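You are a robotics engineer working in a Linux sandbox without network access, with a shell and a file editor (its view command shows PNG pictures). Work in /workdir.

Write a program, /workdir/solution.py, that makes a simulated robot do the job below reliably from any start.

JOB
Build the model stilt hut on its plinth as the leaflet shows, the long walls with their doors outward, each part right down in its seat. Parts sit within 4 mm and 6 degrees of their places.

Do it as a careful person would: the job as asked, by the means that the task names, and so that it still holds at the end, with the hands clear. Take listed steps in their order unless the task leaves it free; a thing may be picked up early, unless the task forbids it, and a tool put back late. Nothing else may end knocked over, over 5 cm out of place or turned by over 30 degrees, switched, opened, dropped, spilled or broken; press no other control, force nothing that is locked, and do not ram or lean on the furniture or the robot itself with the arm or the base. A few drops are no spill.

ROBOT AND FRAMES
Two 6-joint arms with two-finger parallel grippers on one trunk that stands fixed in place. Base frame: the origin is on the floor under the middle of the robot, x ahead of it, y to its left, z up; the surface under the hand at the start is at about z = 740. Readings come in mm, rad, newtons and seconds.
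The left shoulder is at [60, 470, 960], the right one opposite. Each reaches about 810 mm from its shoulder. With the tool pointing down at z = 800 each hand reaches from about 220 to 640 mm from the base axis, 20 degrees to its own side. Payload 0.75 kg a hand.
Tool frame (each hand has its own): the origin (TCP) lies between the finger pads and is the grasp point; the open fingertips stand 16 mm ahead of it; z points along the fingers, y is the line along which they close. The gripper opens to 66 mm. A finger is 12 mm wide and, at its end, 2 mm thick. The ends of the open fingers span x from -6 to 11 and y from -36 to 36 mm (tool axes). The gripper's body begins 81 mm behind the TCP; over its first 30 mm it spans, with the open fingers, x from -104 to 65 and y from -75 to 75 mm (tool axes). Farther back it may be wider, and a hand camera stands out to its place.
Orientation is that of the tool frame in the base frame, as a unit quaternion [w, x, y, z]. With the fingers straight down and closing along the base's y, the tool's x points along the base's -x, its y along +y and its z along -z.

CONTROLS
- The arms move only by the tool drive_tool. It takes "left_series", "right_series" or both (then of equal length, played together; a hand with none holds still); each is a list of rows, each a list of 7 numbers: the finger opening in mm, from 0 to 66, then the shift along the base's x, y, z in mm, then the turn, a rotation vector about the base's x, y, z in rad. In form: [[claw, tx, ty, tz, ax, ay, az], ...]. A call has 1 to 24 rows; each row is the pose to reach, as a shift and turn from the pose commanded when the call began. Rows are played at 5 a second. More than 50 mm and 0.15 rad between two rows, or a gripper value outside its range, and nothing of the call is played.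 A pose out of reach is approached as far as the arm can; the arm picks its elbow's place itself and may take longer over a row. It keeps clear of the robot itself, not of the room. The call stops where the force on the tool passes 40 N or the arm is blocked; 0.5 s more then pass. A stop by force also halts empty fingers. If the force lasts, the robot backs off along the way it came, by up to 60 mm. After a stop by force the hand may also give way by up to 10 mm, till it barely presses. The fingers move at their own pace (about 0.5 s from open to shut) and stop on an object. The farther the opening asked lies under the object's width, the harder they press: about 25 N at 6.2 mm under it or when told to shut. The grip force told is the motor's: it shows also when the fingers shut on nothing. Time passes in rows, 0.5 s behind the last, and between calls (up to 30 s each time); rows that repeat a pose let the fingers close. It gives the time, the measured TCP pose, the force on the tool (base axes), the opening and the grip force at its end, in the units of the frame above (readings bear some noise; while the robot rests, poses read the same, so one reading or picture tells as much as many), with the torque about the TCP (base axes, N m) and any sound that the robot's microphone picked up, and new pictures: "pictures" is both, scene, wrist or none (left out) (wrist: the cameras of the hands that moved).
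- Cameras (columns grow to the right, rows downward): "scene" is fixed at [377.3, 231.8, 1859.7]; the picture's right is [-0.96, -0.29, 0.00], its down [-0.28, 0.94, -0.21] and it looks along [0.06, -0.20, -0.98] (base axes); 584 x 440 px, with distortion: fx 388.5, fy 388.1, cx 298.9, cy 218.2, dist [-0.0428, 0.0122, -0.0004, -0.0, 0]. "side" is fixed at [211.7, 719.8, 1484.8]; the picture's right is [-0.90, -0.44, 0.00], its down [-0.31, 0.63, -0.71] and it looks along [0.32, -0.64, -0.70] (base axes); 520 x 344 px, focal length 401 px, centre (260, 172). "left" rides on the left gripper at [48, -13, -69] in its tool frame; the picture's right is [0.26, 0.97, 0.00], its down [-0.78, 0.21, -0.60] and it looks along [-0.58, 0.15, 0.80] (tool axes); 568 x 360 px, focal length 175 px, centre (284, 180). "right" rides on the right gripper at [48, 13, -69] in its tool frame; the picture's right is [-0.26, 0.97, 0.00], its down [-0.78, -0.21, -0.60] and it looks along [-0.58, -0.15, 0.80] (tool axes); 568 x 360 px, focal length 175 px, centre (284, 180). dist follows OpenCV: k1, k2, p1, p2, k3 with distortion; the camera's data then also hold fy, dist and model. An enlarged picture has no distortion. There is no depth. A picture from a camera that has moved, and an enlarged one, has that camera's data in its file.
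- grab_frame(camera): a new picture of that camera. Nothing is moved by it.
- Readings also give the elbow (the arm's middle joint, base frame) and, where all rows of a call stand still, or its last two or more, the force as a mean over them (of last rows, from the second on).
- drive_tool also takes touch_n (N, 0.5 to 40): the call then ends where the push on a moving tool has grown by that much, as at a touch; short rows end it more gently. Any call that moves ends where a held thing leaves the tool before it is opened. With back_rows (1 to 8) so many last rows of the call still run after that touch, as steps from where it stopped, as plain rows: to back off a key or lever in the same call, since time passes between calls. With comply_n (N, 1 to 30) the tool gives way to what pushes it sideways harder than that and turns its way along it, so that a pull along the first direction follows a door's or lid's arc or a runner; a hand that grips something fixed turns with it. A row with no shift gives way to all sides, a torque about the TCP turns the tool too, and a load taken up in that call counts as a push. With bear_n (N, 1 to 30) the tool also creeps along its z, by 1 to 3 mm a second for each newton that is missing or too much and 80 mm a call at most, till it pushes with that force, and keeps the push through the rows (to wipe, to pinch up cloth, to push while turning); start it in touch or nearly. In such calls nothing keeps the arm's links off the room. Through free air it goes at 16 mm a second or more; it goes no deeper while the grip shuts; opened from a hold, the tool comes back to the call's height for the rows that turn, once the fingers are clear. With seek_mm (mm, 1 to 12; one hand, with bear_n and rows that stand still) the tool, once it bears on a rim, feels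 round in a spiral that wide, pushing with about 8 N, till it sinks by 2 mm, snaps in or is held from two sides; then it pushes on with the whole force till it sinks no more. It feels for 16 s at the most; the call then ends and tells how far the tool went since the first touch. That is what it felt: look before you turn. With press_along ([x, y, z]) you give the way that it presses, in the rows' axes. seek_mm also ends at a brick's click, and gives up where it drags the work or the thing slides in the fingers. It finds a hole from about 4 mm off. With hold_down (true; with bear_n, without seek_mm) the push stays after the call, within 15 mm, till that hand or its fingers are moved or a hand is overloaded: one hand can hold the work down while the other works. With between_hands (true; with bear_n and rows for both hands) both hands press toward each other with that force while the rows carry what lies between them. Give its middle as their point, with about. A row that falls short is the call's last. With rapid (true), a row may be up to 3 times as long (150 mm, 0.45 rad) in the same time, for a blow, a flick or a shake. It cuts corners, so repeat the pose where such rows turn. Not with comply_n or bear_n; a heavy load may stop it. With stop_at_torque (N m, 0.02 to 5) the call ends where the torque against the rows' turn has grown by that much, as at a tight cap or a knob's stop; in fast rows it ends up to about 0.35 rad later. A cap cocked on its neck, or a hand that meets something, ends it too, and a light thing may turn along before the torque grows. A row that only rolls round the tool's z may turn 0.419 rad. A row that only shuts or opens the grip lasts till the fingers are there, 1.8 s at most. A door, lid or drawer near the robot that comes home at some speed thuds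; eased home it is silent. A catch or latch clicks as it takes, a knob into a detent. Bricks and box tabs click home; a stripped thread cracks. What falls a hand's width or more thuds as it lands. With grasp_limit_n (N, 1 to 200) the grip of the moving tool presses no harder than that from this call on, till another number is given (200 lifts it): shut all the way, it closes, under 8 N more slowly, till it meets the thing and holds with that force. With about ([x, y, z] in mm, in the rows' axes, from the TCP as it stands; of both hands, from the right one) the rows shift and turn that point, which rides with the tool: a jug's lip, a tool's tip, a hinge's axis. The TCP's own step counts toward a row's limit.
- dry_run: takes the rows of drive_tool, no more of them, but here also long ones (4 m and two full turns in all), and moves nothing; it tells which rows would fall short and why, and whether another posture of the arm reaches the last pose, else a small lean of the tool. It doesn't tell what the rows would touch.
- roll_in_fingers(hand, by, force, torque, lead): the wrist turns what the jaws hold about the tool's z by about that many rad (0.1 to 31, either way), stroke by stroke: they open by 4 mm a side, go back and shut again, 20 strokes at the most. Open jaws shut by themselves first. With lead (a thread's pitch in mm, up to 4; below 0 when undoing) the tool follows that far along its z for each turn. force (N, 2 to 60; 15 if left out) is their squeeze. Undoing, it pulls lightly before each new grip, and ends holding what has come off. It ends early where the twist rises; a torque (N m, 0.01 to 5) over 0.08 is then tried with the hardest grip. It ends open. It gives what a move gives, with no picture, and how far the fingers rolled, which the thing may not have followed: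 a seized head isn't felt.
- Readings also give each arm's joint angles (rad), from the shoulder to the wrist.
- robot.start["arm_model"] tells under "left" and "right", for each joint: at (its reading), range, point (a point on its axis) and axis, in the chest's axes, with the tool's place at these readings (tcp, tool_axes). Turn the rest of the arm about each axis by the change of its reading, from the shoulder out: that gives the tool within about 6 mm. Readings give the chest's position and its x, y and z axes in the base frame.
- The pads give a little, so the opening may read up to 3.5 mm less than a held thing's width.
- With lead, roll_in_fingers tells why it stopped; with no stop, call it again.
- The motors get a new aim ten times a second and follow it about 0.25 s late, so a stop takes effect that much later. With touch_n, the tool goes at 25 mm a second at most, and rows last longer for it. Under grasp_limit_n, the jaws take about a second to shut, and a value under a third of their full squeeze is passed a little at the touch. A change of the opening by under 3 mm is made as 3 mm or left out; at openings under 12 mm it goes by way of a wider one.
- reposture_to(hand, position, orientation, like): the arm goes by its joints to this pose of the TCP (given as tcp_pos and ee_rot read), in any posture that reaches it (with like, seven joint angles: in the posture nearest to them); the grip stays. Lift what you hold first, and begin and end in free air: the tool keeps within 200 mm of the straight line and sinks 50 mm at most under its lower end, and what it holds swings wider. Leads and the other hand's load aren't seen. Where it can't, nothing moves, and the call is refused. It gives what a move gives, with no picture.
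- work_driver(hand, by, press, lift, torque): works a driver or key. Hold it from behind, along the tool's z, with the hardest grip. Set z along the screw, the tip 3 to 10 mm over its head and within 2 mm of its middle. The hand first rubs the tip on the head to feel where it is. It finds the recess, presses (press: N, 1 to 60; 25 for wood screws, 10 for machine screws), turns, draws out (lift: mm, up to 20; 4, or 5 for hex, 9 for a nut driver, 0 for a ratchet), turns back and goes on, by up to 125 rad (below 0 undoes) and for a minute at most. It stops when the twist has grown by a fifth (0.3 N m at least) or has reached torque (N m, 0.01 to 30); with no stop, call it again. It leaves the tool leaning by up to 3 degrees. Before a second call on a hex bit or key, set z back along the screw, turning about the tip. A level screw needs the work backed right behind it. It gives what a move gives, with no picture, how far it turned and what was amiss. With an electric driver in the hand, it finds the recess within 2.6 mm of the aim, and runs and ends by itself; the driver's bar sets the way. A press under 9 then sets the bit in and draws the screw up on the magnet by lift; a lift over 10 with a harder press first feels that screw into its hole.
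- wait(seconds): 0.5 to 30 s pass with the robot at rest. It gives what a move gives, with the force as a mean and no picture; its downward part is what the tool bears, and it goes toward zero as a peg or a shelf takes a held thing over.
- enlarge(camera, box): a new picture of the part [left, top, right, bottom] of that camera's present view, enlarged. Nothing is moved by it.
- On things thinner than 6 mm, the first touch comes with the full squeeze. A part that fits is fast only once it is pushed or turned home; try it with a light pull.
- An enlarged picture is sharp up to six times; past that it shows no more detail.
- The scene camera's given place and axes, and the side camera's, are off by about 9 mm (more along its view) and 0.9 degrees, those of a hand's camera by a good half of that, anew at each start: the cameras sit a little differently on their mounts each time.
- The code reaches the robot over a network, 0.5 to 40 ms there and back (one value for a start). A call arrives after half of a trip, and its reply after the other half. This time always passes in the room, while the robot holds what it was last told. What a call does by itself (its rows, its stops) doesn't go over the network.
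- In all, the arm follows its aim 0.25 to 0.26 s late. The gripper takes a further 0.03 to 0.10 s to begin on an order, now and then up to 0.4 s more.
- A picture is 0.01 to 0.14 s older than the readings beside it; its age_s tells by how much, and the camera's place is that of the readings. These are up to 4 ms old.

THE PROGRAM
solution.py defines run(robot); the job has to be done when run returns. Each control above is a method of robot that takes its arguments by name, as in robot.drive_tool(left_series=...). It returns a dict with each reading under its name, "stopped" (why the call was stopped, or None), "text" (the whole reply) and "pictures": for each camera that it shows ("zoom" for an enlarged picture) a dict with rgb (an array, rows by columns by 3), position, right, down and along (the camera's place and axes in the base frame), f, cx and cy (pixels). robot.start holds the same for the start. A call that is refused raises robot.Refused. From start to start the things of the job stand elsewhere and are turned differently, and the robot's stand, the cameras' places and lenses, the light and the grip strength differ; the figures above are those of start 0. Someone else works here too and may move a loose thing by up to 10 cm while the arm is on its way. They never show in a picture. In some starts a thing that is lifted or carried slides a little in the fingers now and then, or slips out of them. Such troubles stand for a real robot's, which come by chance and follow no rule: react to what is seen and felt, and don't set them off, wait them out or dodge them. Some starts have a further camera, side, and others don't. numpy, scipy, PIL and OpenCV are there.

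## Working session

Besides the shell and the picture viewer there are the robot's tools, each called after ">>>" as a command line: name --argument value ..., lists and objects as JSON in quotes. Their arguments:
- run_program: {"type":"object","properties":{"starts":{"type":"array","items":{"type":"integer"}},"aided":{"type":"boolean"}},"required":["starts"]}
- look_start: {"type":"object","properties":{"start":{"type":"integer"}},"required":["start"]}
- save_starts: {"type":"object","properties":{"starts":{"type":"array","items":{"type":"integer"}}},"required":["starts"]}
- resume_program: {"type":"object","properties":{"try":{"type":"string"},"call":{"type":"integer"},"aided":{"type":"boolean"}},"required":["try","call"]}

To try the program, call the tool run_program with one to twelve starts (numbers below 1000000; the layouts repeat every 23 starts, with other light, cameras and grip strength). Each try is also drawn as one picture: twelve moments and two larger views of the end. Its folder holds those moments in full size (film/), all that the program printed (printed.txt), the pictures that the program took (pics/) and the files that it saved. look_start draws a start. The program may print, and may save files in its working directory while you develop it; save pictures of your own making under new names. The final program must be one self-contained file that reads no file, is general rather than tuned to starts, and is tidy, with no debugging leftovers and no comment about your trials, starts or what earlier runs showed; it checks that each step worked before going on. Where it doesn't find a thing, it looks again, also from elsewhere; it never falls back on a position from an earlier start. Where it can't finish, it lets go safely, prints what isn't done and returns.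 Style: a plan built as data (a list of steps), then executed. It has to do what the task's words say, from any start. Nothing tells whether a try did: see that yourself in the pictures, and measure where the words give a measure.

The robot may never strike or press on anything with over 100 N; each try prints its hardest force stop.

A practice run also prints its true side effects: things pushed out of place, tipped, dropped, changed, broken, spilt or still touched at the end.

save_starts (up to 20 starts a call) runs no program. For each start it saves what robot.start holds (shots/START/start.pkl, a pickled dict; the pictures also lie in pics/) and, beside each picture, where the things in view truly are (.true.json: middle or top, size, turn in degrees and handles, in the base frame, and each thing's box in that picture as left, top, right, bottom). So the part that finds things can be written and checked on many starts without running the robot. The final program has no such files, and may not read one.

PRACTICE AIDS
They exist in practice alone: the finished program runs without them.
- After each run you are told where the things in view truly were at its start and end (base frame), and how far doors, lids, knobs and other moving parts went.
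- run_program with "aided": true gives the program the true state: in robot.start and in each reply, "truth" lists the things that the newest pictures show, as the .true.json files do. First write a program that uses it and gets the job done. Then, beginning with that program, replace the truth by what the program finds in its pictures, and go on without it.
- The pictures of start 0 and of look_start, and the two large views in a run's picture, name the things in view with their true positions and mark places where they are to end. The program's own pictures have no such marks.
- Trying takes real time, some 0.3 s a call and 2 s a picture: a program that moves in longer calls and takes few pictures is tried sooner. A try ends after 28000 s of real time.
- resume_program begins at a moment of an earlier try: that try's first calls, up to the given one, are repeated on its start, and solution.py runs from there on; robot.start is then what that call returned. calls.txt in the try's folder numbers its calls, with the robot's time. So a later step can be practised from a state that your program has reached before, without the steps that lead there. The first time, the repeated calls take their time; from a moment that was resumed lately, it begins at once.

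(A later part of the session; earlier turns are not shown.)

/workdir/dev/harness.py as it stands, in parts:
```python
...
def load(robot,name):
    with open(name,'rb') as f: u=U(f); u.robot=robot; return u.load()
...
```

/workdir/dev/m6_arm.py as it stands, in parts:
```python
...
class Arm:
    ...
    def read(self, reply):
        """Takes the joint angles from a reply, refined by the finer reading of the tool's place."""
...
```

```bash
cd /workdir; cat dev/m4_vision.py
```

```text
from m2_solid import *
# ---------------------------------------------------------------- fitting shapes to pictures

DARK_LEVEL = 20.0
PALETTE = np.array(list(COLOURS.values()), float)


class Shot:
    """A picture without distortion and the frame of the camera that took it."""

    def __init__(self, picture, frame):
        self.frame, self.rgb = frame, picture["rgb"]
        self.f, self.centre = picture["f"], np.array([picture["cx"], picture["cy"]]) - 0.5
        self.size = np.array(self.rgb.shape[1::-1])
        self.slopes = {}

    def pixels(self, points):
        """Pixels of points given in the camera's own axes."""
        return self.centre + self.f * points[..., :2] / np.maximum(points[..., 2:], 1e-3)

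    def project(self, points):
        return self.pixels(apply(inverse(self.frame.world), points))

    def rays(self, pixels):
        return np.c_[(pixels - self.centre) / self.f, np.ones(len(pixels))]

    def on_level(self, pixels, z):
        camera = self.frame.world
        rays = self.rays(np.atleast_2d(pixels)) @ camera[:3, :3].T
        return camera[:3, 3] + rays * ((z - camera[2, 3]) / rays[:, 2])[:, None]

    def holds(self, pixels, margin=0.0):
        return ((pixels >= margin) & (pixels <= self.size - 1 - margin)).all(-1)

    def slope(self, blur):
        """The change of tone along the columns and along the rows, and the brightness."""
        if blur not in self.slopes:
            soft = cv2.GaussianBlur(self.rgb.astype(np.float32), (0, 0), blur) + DARK_LEVEL
            gain = (1.2 + 2.0 * blur) / 8
            self.slopes[blur] = [cv2.Sobel(soft, -1, dx, 1 - dx, scale=gain) / soft for dx in (1, 0)]
            self.slopes[blur].append(cv2.cvtColor(soft, cv2.COLOR_RGB2GRAY))
        return self.slopes[blur]


def look_up(image, pixels):
    grid = pixels.astype(np.float32)
    return cv2.remap(image, grid[..., 0], grid[..., 1], cv2.INTER_LINEAR, borderMode=cv2.BORDER_CONSTANT)


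class Hits:
    """What the rays through some pixels meet first."""

    def __init__(self, shot, bodies, pixels):
        count, camera = len(pixels), shot.frame.world
        rays = shot.rays(pixels)
        heading = unit(rays)
        self.depth, self.normal = np.full(count, np.inf), np.zeros((count, 3))
        self.body, self.solid, self.material = (np.full(count, UNKNOWN) for _ in range(3))
        self.round, self.drawn = np.zeros(count, bool), np.ones(count, bool)
        for b, body in enumerate(bodies):
            world = body.world
            eye = inverse(world) @ camera
            near = self.toward(heading @ eye[:3, :3].T, eye[:3, 3], body.shape)
            if not len(near):
                continue
            local = rays[near] @ eye[:3, :3].T
            local_heading = unit(local)
            for s, solid in enumerate(body.shape.solids):
                some = self.toward(local_heading, eye[:3, 3], solid)
                if not len(some):
                    continue
                rate = local[some] @ solid.normals.T
                at = (solid.offsets - solid.normals @ eye[:3, 3]) / np.where(abs(rate) < 1e-12, 1e-12, rate)
                entries = np.where(rate < 0, at, -np.inf)
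                face, entry = entries.argmax(1), entries.max(1)
                hit = (entry > 0) & (entry < np.where(rate >= 0, at, np.inf).min(1)) & (entry < self.depth[near[some]])
                rows = near[some[hit]]
                self.depth[rows], self.body[rows], self.solid[rows] = entry[hit], b, s
                self.material[rows], self.round[rows], self.drawn[rows] = solid.material, solid.round, bool(solid.edges)
                self.normal[rows] = solid.normals[face[hit]] @ world[:3, :3].T
        light = 0.63 + 0.37 * self.normal[:, 2]
        self.tone = np.log(PALETTE[self.material] * light[:, None] + DARK_LEVEL)

    @staticmethod
    def toward(heading, eye, thing):
        way = thing.middle - eye
        clear = way @ way - thing.radius ** 2
        return np.flatnonzero(heading @ way > math.sqrt(clear)) if clear > 0 else np.arange(len(heading))


class Outline:
    """Points on the visible edges of some bodies, with the change of tone expected across each."""

    def __init__(self, shot, bodies, others=(), spacing=4.0):
        self.shot, self.bodies = shot, list(bodies)
        camera = shot.frame.world
        columns = [self.sample(b, body, camera, spacing) for b, body in enumerate(self.bodies) if body.shape.drawn]
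        body, solid, piece, along, local, seen, across = (np.concatenate(c) for c in zip(*columns))
        pixel, count = shot.pixels(seen), len(body)
        hits = Hits(shot, self.bodies + [o for o in others if o not in self.bodies],
                    np.vstack([pixel - 1.5 * across, pixel + 1.5 * across]))
        a, b = slice(0, count), slice(count, None)
        slack = 0.6 + 8 * seen[:, 2] / shot.f
        own = [(hits.body[i] == body) & (hits.solid[i] == solid) for i in (a, b)]
        hidden = [~mine & (hits.depth[i] < seen[:, 2] - slack) for mine, i in zip(own, (a, b))]
        alike = hits.material[a] == hits.material[b]
        flush = ((hits.normal[a] * hits.normal[b]).sum(1) > 0.9) & alike
        keep = (own[0] | own[1]) & ~hidden[0] & ~hidden[1] & ~flush & hits.drawn[a] & hits.drawn[b]
        known = (hits.material[a] != UNKNOWN) & (hits.material[b] != UNKNOWN)
        change = hits.tone[b] - hits.tone[a]
        colour = np.log(PALETTE[hits.material[b]] / PALETTE[hits.material[a]])
        contrast = np.maximum(3 * np.linalg.norm(colour - colour.mean(1, keepdims=True), axis=1),
                              np.minimum(np.linalg.norm(change, axis=1), np.linalg.norm(colour, axis=1)))
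        signed = known & ~alike & (contrast > 0.7)
        keep &= ~(known & (np.maximum(PALETTE[hits.material[a], 0], PALETTE[hits.material[b], 0]) < 80) & (hits.body[a] != hits.body[b]))
        self.body, self.piece, self.along, self.local = body[keep], piece[keep], along[keep], local[keep]
        self.seen, self.pixel, self.across = seen[keep], pixel[keep], across[keep]
        self.change, self.signed = change[keep], signed[keep]
        self.weight = np.where(signed, 1.0, np.where(alike, 0.4, 0.6))[keep]

    def sample(self, index, body, camera, spacing):
        shape, shot = body.shape, self.shot
        view = inverse(camera) @ body.world
        way = inverse(view)[:3, 3] - shape.start
        left, right = (way * shape.left).sum(1) > 0, (way * shape.right).sum(1) > 0
        pieces = np.flatnonzero(np.where(shape.soft, left != right, left | right))
        first, last = apply(view, shape.start[pieces]), apply(view, shape.start[pieces] + shape.step[pieces])
        p, q = shot.pixels(first), shot.pixels(last)
        inside = (first[:, 2] > 8) & (last[:, 2] > 8) & (shot.holds(p) | shot.holds(q))
        pieces, run = pieces[inside], (q - p)[inside]
        length = np.linalg.norm(run, axis=1)
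        ends = np.cumsum(length)
        marks = np.arange(spacing / 2, ends[-1] if len(ends) else 0, spacing)
        which = np.searchsorted(ends, marks)
        along = 1 - (ends[which] - marks) / length[which]
        piece = pieces[which]
        local = shape.start[piece] + along[:, None] * shape.step[piece]
        seen = apply(view, local)
        across = unit(run[which])[:, ::-1] * (1, -1)
        keep = shot.holds(shot.pixels(seen), 3)
        return [c[keep] for c in (np.full(len(piece), index), shape.owner[piece], piece, along, local, seen, across)]

    def motion(self, free):
        """How each point moves in the picture with the twists of the free frames: points x 2 x twists."""
        camera, count = self.shot.frame.world, len(self.body)
        x, y, z = self.seen.T
        lens = self.shot.f / z[:, None, None] * np.stack([np.c_[np.ones(count), np.zeros(count), -x / z],
                                                          np.c_[np.zeros(count), np.ones(count), -y / z]], 1)
        out = np.zeros((count, 2, 6 * len(free)))
        for i, frame in enumerate(free):
            sign = np.array([int(b.rides_on(frame)) - int(self.shot.frame.rides_on(frame)) for b in self.bodies])
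            rows = np.flatnonzero(sign[self.body])
            if len(rows):
                view = inverse(frame.world) @ camera
                shift = sign[self.body[rows], None, None] * lens[rows] @ view[:3, :3].T
                out[rows, :, 6 * i:6 * i + 3] = shift
                out[rows, :, 6 * i + 3:6 * i + 6] = np.cross(apply(view, self.seen[rows])[:, None], shift)
        return out

    def response(self, pixels, blur, rows=slice(None)):
        """How much the picture at these pixels (points x tries x 2) looks like each point's edge."""
        by_column, by_row, _ = self.shot.slope(blur)
        across = self.across[rows, None].astype(np.float32)
        step = look_up(by_column, pixels), look_up(by_row, pixels)
        change = step[0] * across[..., :1] + step[1] * across[..., 1:]
        askew = step[0] * across[..., 1:] - step[1] * across[..., :1]
        size2 = np.einsum("ijk,ijk->ij", change, change) + 1e-9
        size = np.sqrt(size2) * (size2 / (size2 + np.einsum("ijk,ijk->ij", askew, askew))) ** 2
        stress = lambda c: c - 0.6 * c.mean(-1, keepdims=True)
        stressed = stress(change)
        match = np.einsum("ijk,ik->ij", stressed, unit(stress(self.change[rows])).astype(np.float32))
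        match /= np.sqrt(np.einsum("ijk,ijk->ij", stressed, stressed)) + 1e-9
        return size * np.where(self.signed[rows, None], np.clip(0.35 + 0.75 * match, 0, 1) ** 2, 1.0)

    def find_edges(self, reach):
        """Notes the likeliest edges across each point, within reach pixels."""
        offsets = np.arange(-reach - 1, reach + 2, dtype=float)
        self.offset, self.strength = np.zeros((len(self.body), 3)), np.zeros((len(self.body), 3))
        if not len(self.body):
            return
        pixels = self.pixel[:, None] + offsets[:, None] * self.across[:, None]
        relative = self.response(pixels, 0.9)
        step = relative * look_up(self.shot.slope(0.9)[2], pixels)
        before, at, after = step[:, :-2], step[:, 1:-1], step[:, 2:]
        peaks = np.where((at > before) & (at >= after), relative[:, 1:-1], 0)
        best = np.argsort(-peaks, axis=1)[:, :3]
        before, at, after, peaks = (np.take_along_axis(v, best, 1) for v in (before, at, after, peaks))
        between = 0.5 * (after - before) / (2 * at - before - after + 1e-9)
        self.offset = offsets[1:-1][best] + np.clip(between, -0.5, 0.5)
        self.strength = saturate(peaks) * np.sqrt(peaks / (peaks[:, :1] + 1e-9))


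def saturate(response):
    return response ** 2 / (response ** 2 + 0.1 ** 2)


class Fit:
    """Moves the free frames (frame: covariance of its present pose) till the bodies' edges lie on the pictures'."""

    NOISE = 2.5

    def __init__(self, views, free, others=(), spacing=4.0):
        self.views, self.others, self.spacing = views, list(others), spacing
        self.free = list(free)
        self.origin = [f.local.copy() for f in self.free]
        self.prior = np.zeros((6 * len(free),) * 2)
        for i, frame in enumerate(self.free):
            self.prior[6 * i:6 * i + 6, 6 * i:6 * i + 6] = np.linalg.inv(free[frame])
        self.information, self.outlines = self.prior, []

    def moved(self):
        return np.concatenate([twist_between(o, f.local) for o, f in zip(self.origin, self.free)] + [[]])

    def move(self, twists):
        for frame, twist in zip(self.free, twists.reshape(-1, 6)):
            frame.local = frame.local @ nudge(twist)

    def trace(self, spacing):
        outlines = [Outline(shot, bodies, self.others, spacing) for shot, bodies in self.views]
        return [o for o in outlines if len(o.body)]

    def search(self, blurs=(6.0, 3.0), tries=700, points=260):
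        """Tries many poses drawn from the prior, drawing nearer to the best ones."""
        random = np.random.default_rng(0)
        outlines = self.trace(2 * self.spacing)
        total = sum(len(o.body) for o in outlines)
        if total < 10:
            return self
        rows = [np.flatnonzero(random.random(len(o.body)) < points * o.weight / (0.7 * total)) for o in outlines]
        sets = [(o, r, o.motion(self.free)[r]) for o, r in zip(outlines, rows) if len(r)]
        root, moved = np.linalg.cholesky(np.linalg.inv(self.prior)), self.moved()
        mean, cover = np.linalg.solve(root, moved), np.eye(len(root))
        for blur in np.repeat(blurs, 3):
            draws = random.multivariate_normal(mean, cover, tries, method="cholesky")
            draws[0] = mean
            twists = draws @ root.T - moved
            score = -0.002 * points * np.square(draws).sum(1)
            for o, r, motion in sets:
                pixels = o.pixel[r, None] + (motion @ twists.T).transpose(0, 2, 1)
                response = o.response(pixels, float(blur), r)
                score += o.weight[r] @ (response / (response + 0.25))
            best = draws[np.argsort(-score)[:tries // 20]]
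            mean, cover = best[:tries // 100].mean(0), 0.85 * np.cov(best.T) + 0.15 * cover
        self.move(root @ mean - moved)
        return self

    def settle(self, reaches=(10, 4)):
        """Pulls the edges onto the nearest like edges of the pictures, ever more choosily."""
        for reach in reaches:
            self.outlines = self.trace(self.spacing)
            if not self.outlines:
                break
            for o in self.outlines:
                o.find_edges(reach)
            slope = np.vstack([np.einsum("ij,ijk->ik", o.across, o.motion(self.free)) for o in self.outlines])
            offset, strength, weight = (np.concatenate([getattr(o, a) for o in self.outlines])
                                        for a in ("offset", "strength", "weight"))
            moved, twists = self.moved(), np.zeros(slope.shape[1])
            for width in np.geomspace(max(reach / 2, 1.0), max(reach / 8, 0.9), 9):
                error = offset - (slope @ twists)[:, None]
                belief = strength * np.exp(-0.5 * (error / width) ** 2)
                belief *= (weight / (belief.sum(1) + 0.15) / self.NOISE ** 2)[:, None]
                self.information = self.prior + slope.T @ (slope * belief.sum(1)[:, None])
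                twists = np.linalg.solve(self.information, slope.T @ (belief * offset).sum(1) - self.prior @ moved)
            self.move(twists)
            error = offset - (slope @ twists)[:, None]
            found = np.minimum(1, 1.25 * (strength * np.exp(-0.5 * (error / 1.3) ** 2)).max(1))
            for o, part in zip(self.outlines, np.split(found, np.cumsum([len(o.body) for o in self.outlines]))):
                o.found = part
        return self

    def support(self, *bodies):
        """The share of these bodies' edges that the pictures show, and the number of points behind it."""
        found = total = 0.0
        for o in self.outlines:
            weight = o.weight ** 2 * np.array([b in bodies for b in o.bodies])[o.body]
            found, total = found + weight @ o.found, total + weight.sum()
        return found / (total + 1e-9), total

    def covariance(self, frame):
        i = 6 * self.free.index(frame)
        return np.linalg.inv(self.information)[i:i + 6, i:i + 6]

    def evidence(self, frame, floor):
        """The pose of a free frame and its covariance as the pictures alone give them, no surer than the floor."""
        i = 6 * self.free.index(frame)
        both, prior = np.linalg.inv(self.covariance(frame)), self.prior[i:i + 6, i:i + 6]
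        covariance = np.linalg.inv(both - 0.999 * prior)
        return frame.local @ nudge(covariance @ prior @ self.moved()[i:i + 6] * 0.999), covariance + floor
```

```bash
cd /workdir; python3 -c "
import cv2
im=cv2.imread('runs/046_start65/fits/001_survey.jpg'); print(im.shape)
cv2.imwrite('v/a.jpg',im,[1,92])"; ls runs/046_start65/pics | head -24
```

```text
(1556, 1677, 3)
000_left.json
000_left.png
000_right.json
000_right.png
000_scene.json
000_scene.png
000_side.json
000_side.png
003_scene.json
003_scene.png
004_zoom.json
004_zoom.png
005_zoom.json
005_zoom.png
006_zoom.json
006_zoom.png
007_zoom.json
007_zoom.png
008_zoom.json
008_zoom.png
009_zoom.json
009_zoom.png
010_zoom.json
010_zoom.png
```

View /workdir/v/a.jpg

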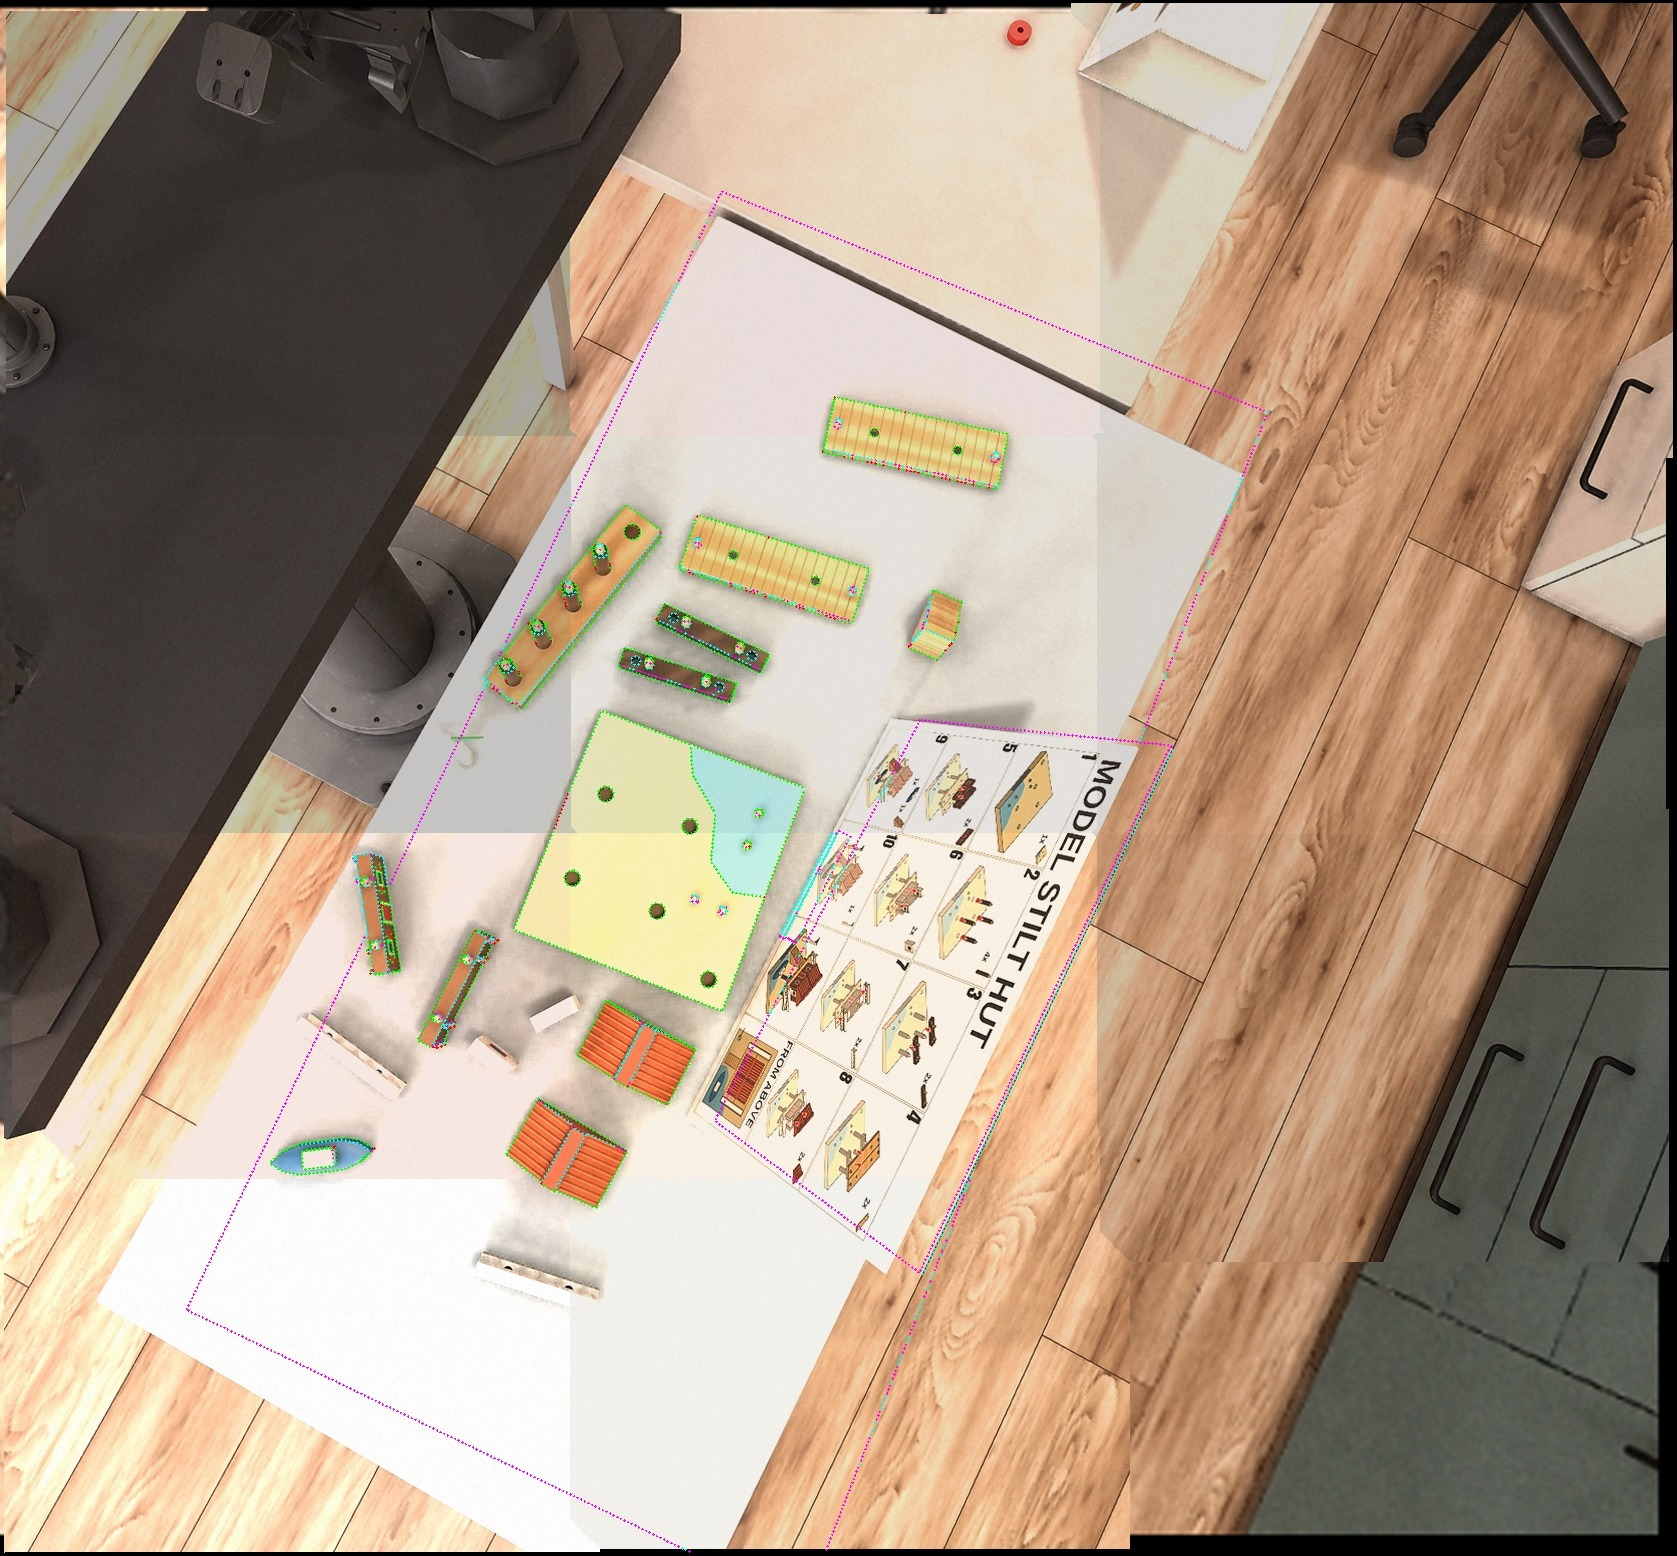

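```bash
cd /workdir; python3 -c "
import cv2,glob,numpy as np,json
fs=['runs/046_start65/pics/003_scene.png']+sorted(glob.glob('runs/046_start65/pics/0[01]?_zoom.png'))[:11]
ims=[cv2.imread(f) for f in fs]
for f,i in zip(fs,ims): print(f,i.shape,i.reshape(-1,3).mean(0).round(),np.percentile(i.reshape(-1,3),[50,90,99],axis=0).tolist())
ims=[cv2.resize(i,(500,377)) for i in ims]
cv2.imwrite('v/a.jpg',np.vstack([np.hstack(ims[i:i+4]) for i in range(0,12,4)]),[1,92])
print(open(fs[0][:-3]+'json').read()[:900])"
```

```text
runs/046_start65/pics/003_scene.png (440, 584, 3) [139. 158. 177.] [[133.0, 167.0, 205.0], [237.0, 253.0, 255.0], [255.0, 255.0, 255.0]]
runs/046_start65/pics/004_zoom.png (443, 584, 3) [ 96. 105. 113.] [[74.0, 77.0, 86.0], [209.0, 251.0, 255.0], [255.0, 255.0, 255.0]]
runs/046_start65/pics/005_zoom.png (443, 584, 3) [117. 126. 137.] [[73.0, 76.0, 84.0], [253.0, 254.0, 255.0], [255.0, 255.0, 255.0]]
runs/046_start65/pics/006_zoom.png (443, 584, 3) [189. 204. 215.] [[210.0, 244.0, 253.0], [255.0, 255.0, 255.0], [255.0, 255.0, 255.0]]
runs/046_start65/pics/007_zoom.png (443, 584, 3) [219. 235. 248.] [[243.0, 252.0, 255.0], [255.0, 255.0, 255.0], [255.0, 255.0, 255.0]]
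runs/046_start65/pics/008_zoom.png (443, 584, 3) [201. 221. 231.] [[223.0, 248.0, 254.0], [254.0, 255.0, 255.0], [255.0, 255.0, 255.0]]
runs/046_start65/pics/009_zoom.png (443, 584, 3) [213. 232. 238.] [[234.0, 249.0, 252.0], [255.0, 255.0, 255.0], [255.0, 255.0, 255.0]]
runs/046_start65/pics/010_zoom.png (443, 584, 3) [196. 219. 237.] [[199.0, 250.0, 253.0], [255.0, 255.0, 255.0], [255.0, 255.0, 255.0]]
runs/046_start65/pics/011_zoom.png (443, 584, 3) [192. 215. 243.] [[180.0, 218.0, 253.0], [255.0, 255.0, 255.0], [255.0, 255.0, 255.0]]
runs/046_start65/pics/012_zoom.png (443, 584, 3) [139. 169. 206.] [[125.0, 167.0, 220.0], [232.0, 253.0, 255.0], [255.0, 255.0, 255.0]]
runs/046_start65/pics/013_zoom.png (443, 584, 3) [148. 179. 218.] [[136.0, 178.0, 232.0], [244.0, 253.0, 255.0], [255.0, 255.0, 255.0]]
runs/046_start65/pics/014_zoom.png (443, 584, 3) [117. 148. 181.] [[116.0, 159.0, 215.0], [162.0, 202.0, 253.0], [192.0, 230.0, 255.0]]
{"position": [591.3, -209.6, 1899.0], "right": [0.8767, 0.481, 0.0], "down": [0.4742, -0.8643, -0.1676], "along": [-0.0806, 0.1469, -0.9859], "f": 353.6, "cx": 298.9, "cy": 218.2, "fy": 353.3, "dist": [-0.0428, 0.0122, -0.0004, -0.0, 0], "model": "radial", "age_s": 0.042}
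```

View /workdir/v/a.jpg

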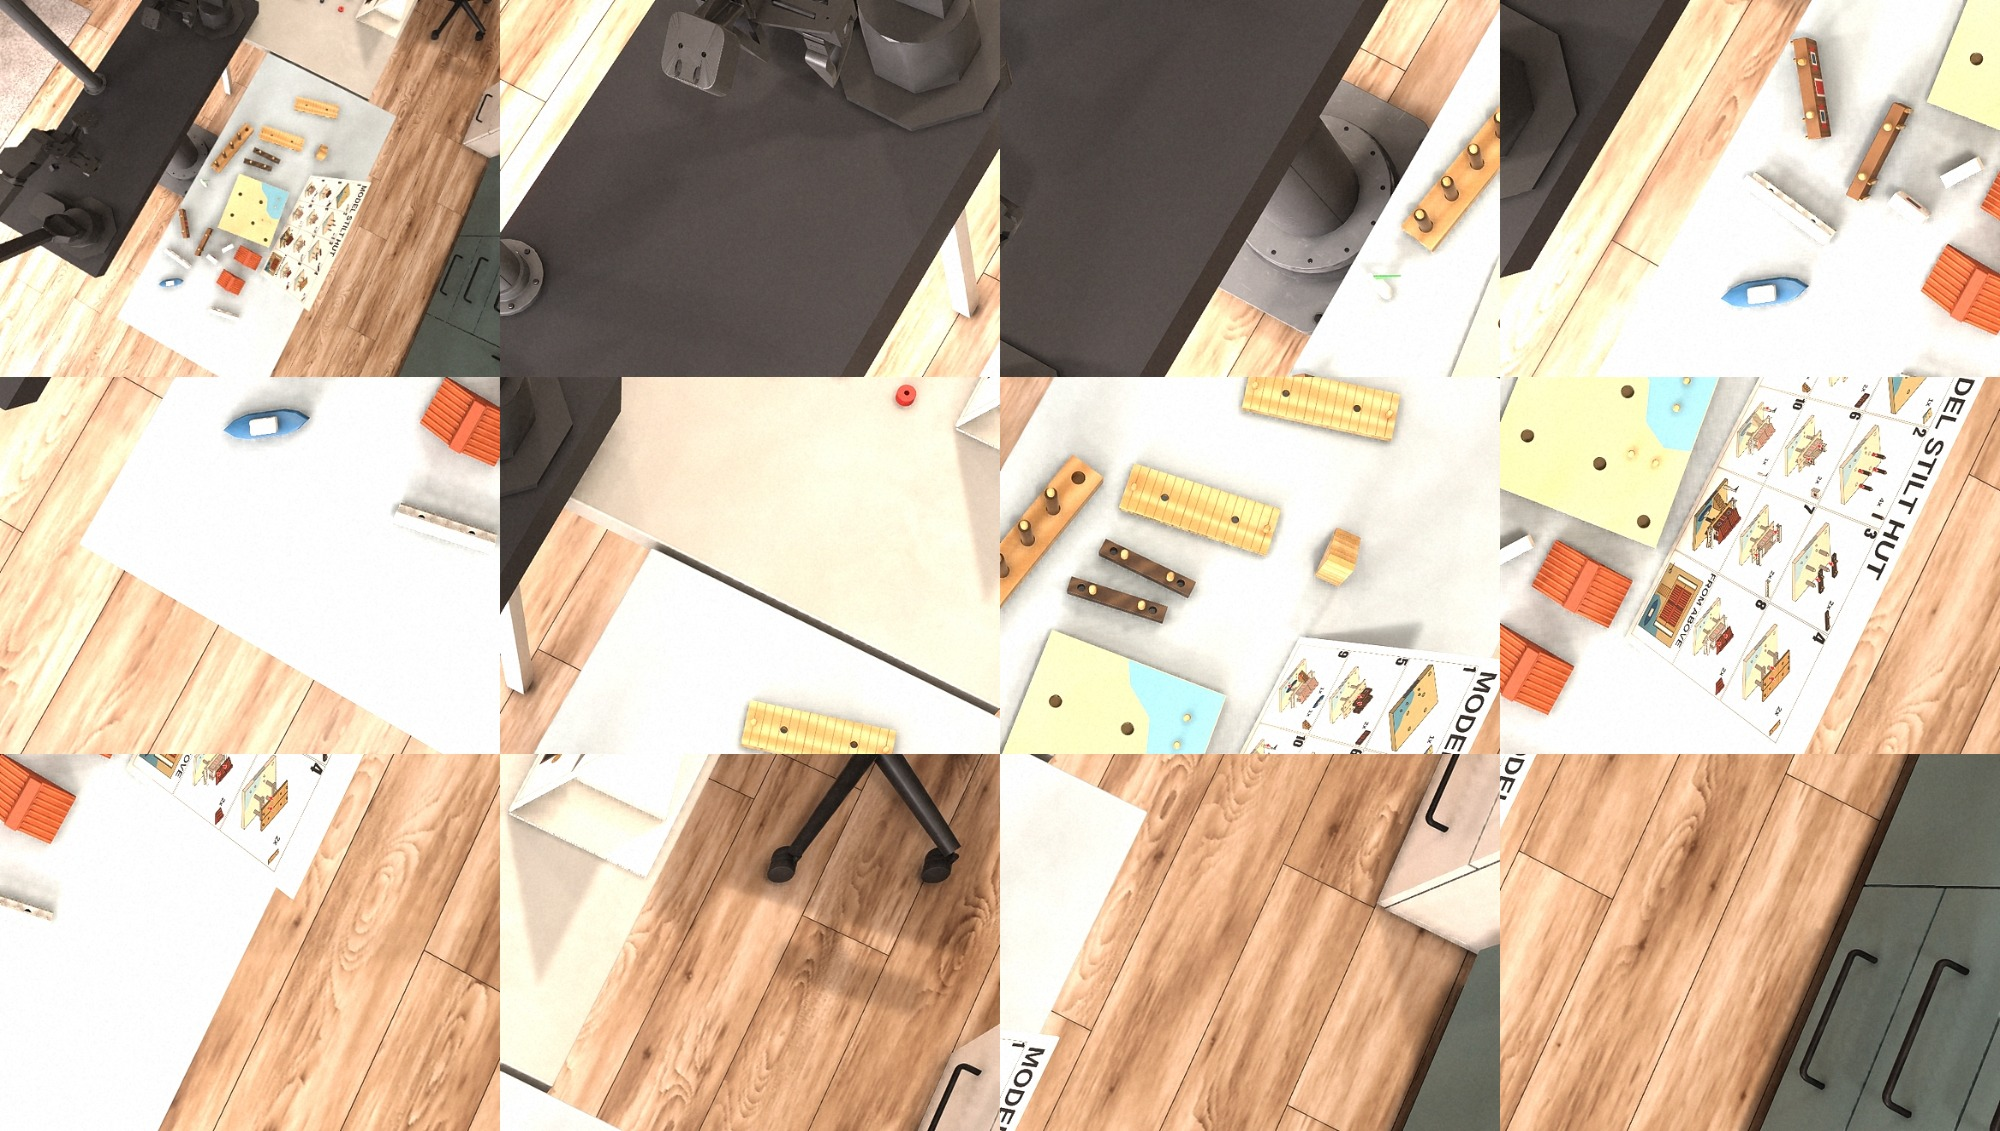

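```bash
cd /workdir; cat > dev/t50.py <<'E'
import cv2,glob,numpy as np,json,sys,os
for run in sys.argv[1:]:
    fs=sorted(glob.glob('runs/%s/pics/*.png'%run),key=lambda f:int(os.path.basename(f).split('_')[0]))
    n=0
    for k,f in enumerate(fs):
        if f.endswith('_scene.png') and not '/000_' in f:
            n+=1
            if n>2: break
            w=cv2.imread(f).astype(float); J=json.load(open(f[:-3]+'json')); out=[]
            for g in fs[k+1:]:
                if not g.endswith('zoom.png'): break
                t=cv2.imread(g).astype(float); T=json.load(open(g[:-3]+'json'))
                s=J['f']/T['f']; M=np.array([[s,0,J['cx']-s*T['cx']],[0,s,J['cy']-s*T['cy']]])
                ww=cv2.warpAffine(w,M,t.shape[1::-1],flags=cv2.WARP_INVERSE_MAP|1); t=cv2.blur(t,(5,5))
                ok=(t.max(2)<240)&(ww.max(2)<240)&(ww.min(2)>40)
                out.append('%.2f(%d,%d%%)'%(np.median(t[ok][:,1]/ww[ok][:,1]),ww.mean(),100*(t.min(2)>248).mean()))
            print(run,os.path.basename(f),'mean %d'%w.mean(),' '.join(out))
E
python3 dev/t50.py 046_start65 046_start51 046_start52 046_start54 045_start48 045_start69 044_start46 044_start47; sed -n 1,20p runs/046_start65/calls.txt; cat runs/046_start65/pics/007_zoom.json
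```

```text
046_start65 003_scene.png mean 157 1.52(78,2%) 1.32(103,12%) 1.16(188,30%) 1.03(221,48%) 1.16(193,20%) 1.12(206,23%) 1.13(202,27%) 1.13(192,41%) 1.21(138,4%) 1.20(149,5%) 1.23(118,0%) 0.81(154,0%) 0.89(154,0%)
046_start65 061_scene.png mean 157 1.19(80,0%) 1.16(121,7%) 1.15(203,38%) 1.03(223,53%) 1.13(204,19%) 1.12(205,19%) 1.15(198,29%) 1.17(187,37%) 1.20(137,2%) 1.20(141,3%) 1.23(111,0%)
046_start51 003_scene.png mean 150 0.97(160,0%) 0.99(144,0%) 0.94(174,0%) 0.93(179,0%) 0.91(111,0%) 0.92(155,0%) 0.93(205,0%) 0.91(157,0%) 0.80(89,0%) 0.91(89,0%)
046_start51 058_scene.png mean 150 0.97(158,0%) 0.96(141,0%) 0.94(176,0%) 0.94(176,0%) 0.90(107,0%) 0.92(155,0%) 0.93(206,0%) 0.91(156,0%)
046_start52 003_scene.png mean 121 0.99(118,0%) 0.89(165,0%) 0.80(160,0%) 0.80(107,0%) 0.80(152,0%) 0.80(150,0%) 0.81(135,0%) 0.80(139,0%) 0.80(129,0%) 0.31(83,0%) 0.82(83,0%)
046_start52 059_scene.png mean 120 0.80(116,0%) 0.80(165,0%) 0.80(160,0%) 0.80(106,0%) 0.80(152,0%) 0.80(149,0%) 0.81(135,0%) 0.80(139,0%) 0.80(129,0%)
046_start54 003_scene.png mean 122 1.05(102,0%) 0.95(165,0%) 0.86(165,0%) 0.86(102,0%) 0.87(151,0%) 0.87(146,0%) 0.86(140,0%) 0.86(142,0%) 0.86(119,0%) 0.34(97,0%) 0.73(89,0%)
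046_start54 059_scene.png mean 123 0.84(120,0%) 0.86(161,0%) 0.86(154,0%) 0.86(106,0%) 0.87(155,0%) 0.87(150,0%) 0.86(147,0%) 0.86(146,0%) 0.86(129,0%) 0.86(138,0%)
045_start48 003_scene.png mean 148 0.88(187,0%) 1.00(121,0%) 1.69(54,0%) 1.06(173,11%) 1.09(196,8%) 1.14(160,0%) 1.15(148,0%) 1.07(115,7%) 1.09(188,8%) 1.06(198,0%) 1.06(185,0%) 0.89(133,0%) 1.02(128,0%)
045_start48 061_scene.png mean 149 1.06(191,0%) 1.11(137,0%) 1.55(60,0%) 1.07(167,11%) 1.08(200,8%) 1.13(177,1%) 1.14(159,0%) 1.07(112,6%) 1.09(185,9%) 1.05(201,0%) 1.06(184,0%)
045_start69 003_scene.png mean 116 0.92(148,0%) 0.97(106,0%) 0.99(134,0%) 1.00(143,0%) 1.01(99,0%) 1.01(91,0%) 1.02(156,0%) 1.03(152,0%) 0.94(55,0%) 1.02(55,0%)
045_start69 058_scene.png mean 116 0.98(147,0%) 0.99(107,0%) 0.99(133,0%) 1.00(144,0%) 1.01(102,0%) 1.01(90,0%) 1.02(156,0%) 1.03(152,0%)
044_start46 003_scene.png mean 144 0.89(182,0%) 1.00(114,0%) 1.68(53,0%) 1.07(166,13%) 1.09(185,8%) 1.12(161,0%) 1.09(111,5%) 1.10(179,6%) 1.06(190,0%) 0.90(68,0%) 1.05(68,0%)
044_start46 059_scene.png mean 144 1.06(184,0%) 1.11(125,0%) 1.62(56,0%) 1.07(161,13%) 1.09(188,9%) 1.12(170,0%) 1.09(109,5%) 1.10(178,6%) 1.06(189,0%)
044_start47 003_scene.png mean 107 1.01(111,0%) 0.98(127,0%) 1.02(116,0%) 1.00(135,0%) 0.99(74,0%) 1.02(109,0%) 1.01(155,0%) 0.99(102,0%) 0.84(50,0%) 0.95(50,0%)
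044_start47 058_scene.png mean 106 1.01(119,0%) 1.00(118,0%) 1.02(125,0%) 1.00(132,0%) 0.99(74,0%) 1.02(117,0%) 1.01(154,0%) 0.99(103,0%)
1 1.9 s reposture_to
2 3.8 s reposture_to
3 3.8 s grab_frame
4 3.8 s enlarge
5 3.9 s enlarge
6 3.9 s enlarge
7 3.9 s enlarge
8 3.9 s enlarge
9 4.0 s enlarge
10 4.0 s enlarge
11 4.0 s enlarge
12 4.0 s enlarge
13 4.1 s enlarge
14 4.1 s enlarge
15 35.3 s drive_tool
16 36.5 s drive_tool
17 36.5 s enlarge
18 37.7 s drive_tool
19 37.7 s enlarge
20 39.4 s drive_tool
{"position": [591.3, -209.6, 1899.0], "right": [0.8767, 0.481, 0.0], "down": [0.4742, -0.8643, -0.1676], "along": [-0.0806, 0.1469, -0.9859], "f": 1190.6, "cx": 648.2, "cy": -324.0, "age_s": 0.019}
```

```bash
cd /workdir; awk '/^STEP 3/{f=1} /^STEP 4/{exit} f' runs/046_start65/log.txt | grep -vE "alone|each" | sed 's/np.float64//g' | cut -c1-250 | head -120; ls runs/046_start65/fits | grep review | head -14
```

```text
STEP 3 ll_the_parts call 49
  plinth 1.6 [-0.07 -0.04 -0.   -0.    0.    0.02]
railing [((0.82), 874, 294, 772, 180), ((0.82), 874, 294, 772, 180), ((0.52), 563, -429, 795, 90)]
end [((0.7), 593, -437, 805, 90), ((0.69), 593, -437, 805, 90), ((0.65), 575, -435, 740, 0), ((0.62), 549, -415, 805, 90)]
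flag [((0.83), 874, 263, 747, 90), ((0.63), 874, 286, 747, 90), ((0.57), 676, -152, 740, 0)]
  #16 review t178
== examine boat [ 401.11 -510.96  740.  ]
  #17 look t194
  look boat [  0.95 344.4 ] vote 0.72 all [  0.84 145.48] bias [ 0.23  0.14  0.13  0.03  0.05 -0.06] sd [0.93 0.92 0.05 0.05 0.05 0.34]
== examine railing [679.82 -81.55 740.  ]
  #18 look t197
  look railing [  0.52 189.  ] vote -0.17 all [ 1. 87.] bias [ 0.12  0.17  0.15 -0.02  0.03 -0.  ] sd [1.   1.25 2.1  2.36 0.55 0.75]
  refuted
railing [((0.98), 679, -173, 772, 180), ((0.97), 679, -173, 772, 180), ((0.82), 874, 294, 772, 180), ((0.82), 874, 294, 772, 180)]
railing [((0.82), 874, 294, 772, 180), ((0.82), 874, 294, 772, 180), ((0.57), 682, -118, 795, 90)]
end [((0.67), 594, -439, 794, 90), ((0.66), 594, -438, 794, 90), ((0.65), 575, -435, 740, 0), ((0.59), 575, -434, 789, 180)]
flag [((0.83), 874, 263, 747, 90), ((0.75), 678, -66, 747, 90), ((0.7), 674, -42, 747, 90)]
  #19 review t274
== examine railing [ 679.01 -172.99  771.8 ]
  #20 look t288
  look railing [  0.51 207.64] vote 0.0 all [ 0.99 73.8 ] bias [-0.07 -0.21  0.    0.01 -0.01  0.01] sd [0.8  0.85 0.05 0.05 0.05 0.3 ]
  refuted
railing [((0.98), 679, -173, 772, 180), ((0.97), 679, -173, 772, 180), ((0.82), 874, 294, 772, 180), ((0.82), 874, 294, 772, 180)]
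railing [((0.82), 874, 294, 772, 180), ((0.82), 874, 294, 772, 180), ((0.57), 682, -118, 795, 90)]
end [((0.67), 594, -439, 794, 90), ((0.66), 594, -438, 794, 90), ((0.65), 575, -435, 740, 0), ((0.59), 575, -434, 789, 180)]
flag [((0.83), 874, 263, 747, 90), ((0.75), 678, -66, 747, 90), ((0.63), 874, 286, 747, 90)]
  #21 review t363
== examine railing [ 678.99 -172.74  771.8 ]
  #22 look t381
  look railing [  0.7 135.2] vote 0.0 all [  0.85 362.64] bias [ 0.37 -0.83 -0.13 -0.33  0.17 -0.12] sd [0.79 0.92 0.05 0.05 0.05 0.28]
== search left ((480, 260, 960), 0, 0, 0)
  #23 room t386
room 0 0.89 [-0.33  0.39 -0.52 -0.02  0.02  0.1 ]
railing [((0.77), 531, 497, 749, 95), ((0.76), 536, 497, 749, 95), ((0.71), 798, 493, 772, 180)]
end [((0.73), 844, 525, 740, 0), ((0.7), 845, 525, 789, 180), ((0.65), 845, 525, 789, 180), ((0.64), 833, 517, 740, 0)]
flag [((0.62), 737, 488, 747, 90), ((0.57), 577, 497, 747, 90), ((0.54), 740, 490, 747, 90)]
  #24 review t419
== search left ((480, 260, 960), -90, 0, 0)
  #25 room t436
room 0 0.85 [ 0.25  0.06 -0.59 -0.04 -0.   -0.14]
railing [((0.76), 831, -536, 772, 180), ((0.7), 834, -586, 749, 95), ((0.69), 833, -586, 749, 95)]
end [((1.13), 328, -135, 761, 90), ((1.04), 327, -138, 740, 0), ((1.03), 320, -161, 740, 0), ((1.03), 320, -163, 789, 180)]
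flag [((1.11), 586, -586, 747, 90), ((1.03), 694, -556, 747, 90), ((0.95), 676, -39, 747, 90)]
  #26 review t603
== examine end [ 327.68 -135.12  760.65]
  #27 look t622
  look end [  0.14 109.72] vote 0.0 all [  0.75 312.44] bias [ 0.29 -0.26  0.8  -0.1  -0.01 -0.19] sd [0.95 0.05 0.95 0.05 1.08 0.05]
  refuted
== examine end [ 479.29 -352.32  760.65]
  #28 look t626
  look end [ 0.1  94.24] vote -0.27 all [  0.86 724.88] bias [ 0.46  0.27  0.6   0.06  0.04 -0.01] sd [0.86 0.05 0.79 0.05 1.23 0.05]
  refuted
== examine flag [ 586.13 -585.82  746.94]
  #29 look t628
  look flag [  0.04 101.16] vote -0.13 all [0. 0.] bias [0. 0. 0. 0. 0. 0.] sd [1.45 0.3  1.5  0.21 0.99 0.05]
  refuted
== search left ((400, 330, 960), 90, 0, 0)
  #30 room t636
room 0 0.95 [ 0.18 -1.21  3.56 -0.02 -0.21 -0.03]
railing [((0.85), 777, 496, 772, 180), ((0.85), 779, 496, 772, 180), ((0.7), 446, 496, 749, 95)]
end [((0.65), 491, 493, 761, 90), ((0.65), 508, 539, 761, 90), ((0.65), 507, 536, 761, 90), ((0.64), 489, 489, 761, 90)]
flag [((0.62), 487, 487, 747, 90), ((0.58), 490, 495, 747, 90), ((0.51), 320, 499, 747, 90)]
  #31 review t656
== examine railing [777.47 495.85 771.8 ]
  #32 look t667
  look railing [  0.62 115.4 ] vote 0.0 all [0. 0.] bias [-0.19  0.23 -0.21 -0.07  0.    0.01] sd [1.36 1.39 1.88 1.24 1.67 0.36]
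== search left ((330, 230, 1000), -40, 0, 180)
  #33 room t673
room 0 0.95 [ 1.96 -0.75 -0.05 -0.12 -0.08 -0.26]
end [((0.42), 538, 533, 761, 90), ((0.42), 517, 489, 761, 90), ((0.39), 517, 489, 761, 90), ((0.33), 539, 533, 761, 90)]
flag [((0.81), 463, 499, 747, 90), ((0.57), 411, 498, 747, 90), ((0.52), 520, 486, 747, 90)]
  #34 review t683
== search left ((470, 60, 1000), -60, 25, 90)
  #35 room t690
room 0 0.89 [ 1.    1.64  2.06  0.28 -0.05  0.13]
end [((1.05), 322, -145, 740, 0), ((1.04), 321, -145, 789, 180), ((1.03), 322, -145, 789, 180), ((0.9), 328, -135, 789, 180)]
end [((0.8), 532, -337, 740, 0), ((0.75), 532, -337, 789, 180), ((0.72), 532, -304, 740, 0)]
flag [((1.02), 428, -467, 747, 90), ((0.96), 327, -467, 747, 90), ((0.79), 679, -40, 747, 90)]
  #36 review t816
== examine end [ 321.53 -144.68  740.  ]
  #37 look t836
  look end [  0.14 108.84] vote -0.26 all [  0.77 350.32] bias [ 0.33 -0.22  0.89 -0.12  0.01 -0.13] sd [0.82 0.97 0.05 0.05 0.05 1.48]
  refuted
== examine flag [ 427.9  -466.85  746.94]
  #38 look t840
  look flag [  0.4 149.8] vote -0.23 all [  0.9  290.72] bias [ 0.79 -0.85 -1.13  0.23  0.17 -0.08] sd [1.16 0.24 1.1  0.11 0.48 0.05]
  refuted
== search right ((480, 260, 960), 0, 0, 0)
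  #39 room t842
room 0 0.87 [-0.21 -0.18  0.16  0.12 -0.04 -0.11]
end [((1.49), 526, -297, 740, 0), ((1.4), 526, -297, 789, 180), ((1.36), 526, -297, 789, 180), ((1.07), 746, -328, 761, 90)]
flag [((1.24), 678, -296, 747, 90), ((1.11), 679, -324, 747, 90), ((1.06), 679, -295, 747, 90)]
  #40 review t890
== examine end [ 746.03 -327.58  760.65]
  #41 look t907
  look end [  0.27 117.92] vote -0.2 all [0.39 8.64] bias [0. 0. 0. 0. 0. 0.] sd [1.16 2.32 1.43 1.57 0.67 0.56]
  refuted
== examine flag [ 678.99 -325.49  746.94]
  #42 look t911
  look flag [  0.45 113.12] vote -0.3 all [  0.74 263.6 ] bias [ 0.33 -0.55  0.35  0.05  0.09  0.09] sd [0.96 0.2  1.01 0.09 0.39 0.05]
  refuted
== search right ((480, 260, 960), -90, 0, 0)
  #43 room t914
room 0 0.86 [ 0.19 -1.54 -0.24 -0.18 -0.07  0.03]
end [((1.22), 886, -328, 761, 90), ((1.08), 837, -326, 761, 90), ((1.07), 837, -326, 761, 90)]
flag [((1.02), 757, -324, 747, 90), ((0.93), 728, -325, 747, 90), ((0.79), 752, -324, 747, 90)]
  #44 review t1003
== examine end [ 886.49 -327.59  760.65]
== examine flag [ 728.46 -324.89  746.86]
  #45 look t1019
  look flag [  0.33 118.04] vote -0.15 all [ 0.25 90.44] bias [0. 0. 0. 0. 0. 0.] sd [3.11 1.28 1.3  0.45 3.08 1.38]
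  refuted
== search right ((400, 330, 960), 90, 0, 0)
  #46 room t1024
room 0 0.82 [ 0.78 -1.28 -0.94 -0.24 -0.31  0.  ]
flag [((0.99), 691, -320, 747, 90), ((0.96), 691, -320, 747, 90), ((0.89), 691, -320, 747, 90)]
  #47 review t1039
== examine end [ 886.49 -327.59  760.65]
== examine flag [ 690.72 -320.45  746.94]
  #48 look t1049
016_review.jpg
019_review.jpg
021_review.jpg
024_review.jpg
026_review.jpg
031_review.jpg
034_review.jpg
036_review.jpg
040_review.jpg
044_review.jpg
047_review.jpg
050_review.jpg
073_review.jpg
078_review.jpg
```

```bash
cd /workdir; python3 -c "
import cv2,numpy as np
ims=[cv2.resize(cv2.imread('runs/046_start65/fits/%03d_review.jpg'%i),(1000,640),interpolation=cv2.INTER_AREA) for i in (36,40,44,50)]
cv2.imwrite('v/a.jpg',np.vstack([np.hstack(ims[:2]),np.hstack(ims[2:])]),[1,92])"; ls shots | wc -l; ls shots | tr '\n' ' '; ls dev
```

```text
40
0 1 10 11 12 13 14 15 16 17 18 19 2 20 21 22 23 24 25 26 27 28 29 3 30 31 32 33 34 35 36 37 38 39 4 5 6 7 8 9 __pycache__
brief.sh
build.py
cfg.json
dbg.py
ed.py
geo.py
harness.py
head.txt
kin0.py
m10_choose.py
m11_build.py
m1_math.py
m2_solid.py
m3_kit.py
m4_vision.py
m5_find.py
m6_arm.py
m7_site.py
m8_plan.py
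m9_hand.py
mon.sh
peek.py
plot.py
runner.py
t1.py
t10.py
t11.py
t12.py
t13.py
t14.py
t15.py
t16.py
t17.py
t18.py
t19.py
t2.py
t20.py
t21.py
t22.py
t23.py
t24.py
t25.py
t26.py
t27.py
t28.py
t29.py
t3.py
t30.py
t31.py
t32.py
t33.py
t34.py
t35.py
t36.py
t37.py
t38.py
t39.py
t4.py
t40.py
t41.py
t42.py
t43.py
t44.py
t45.py
t46.py
t47.py
t48.py
t5.py
t50.py
t6.py
t7.py
t8.py
t9.py
tracing.py
x1.py
x2.py
zm.py
```

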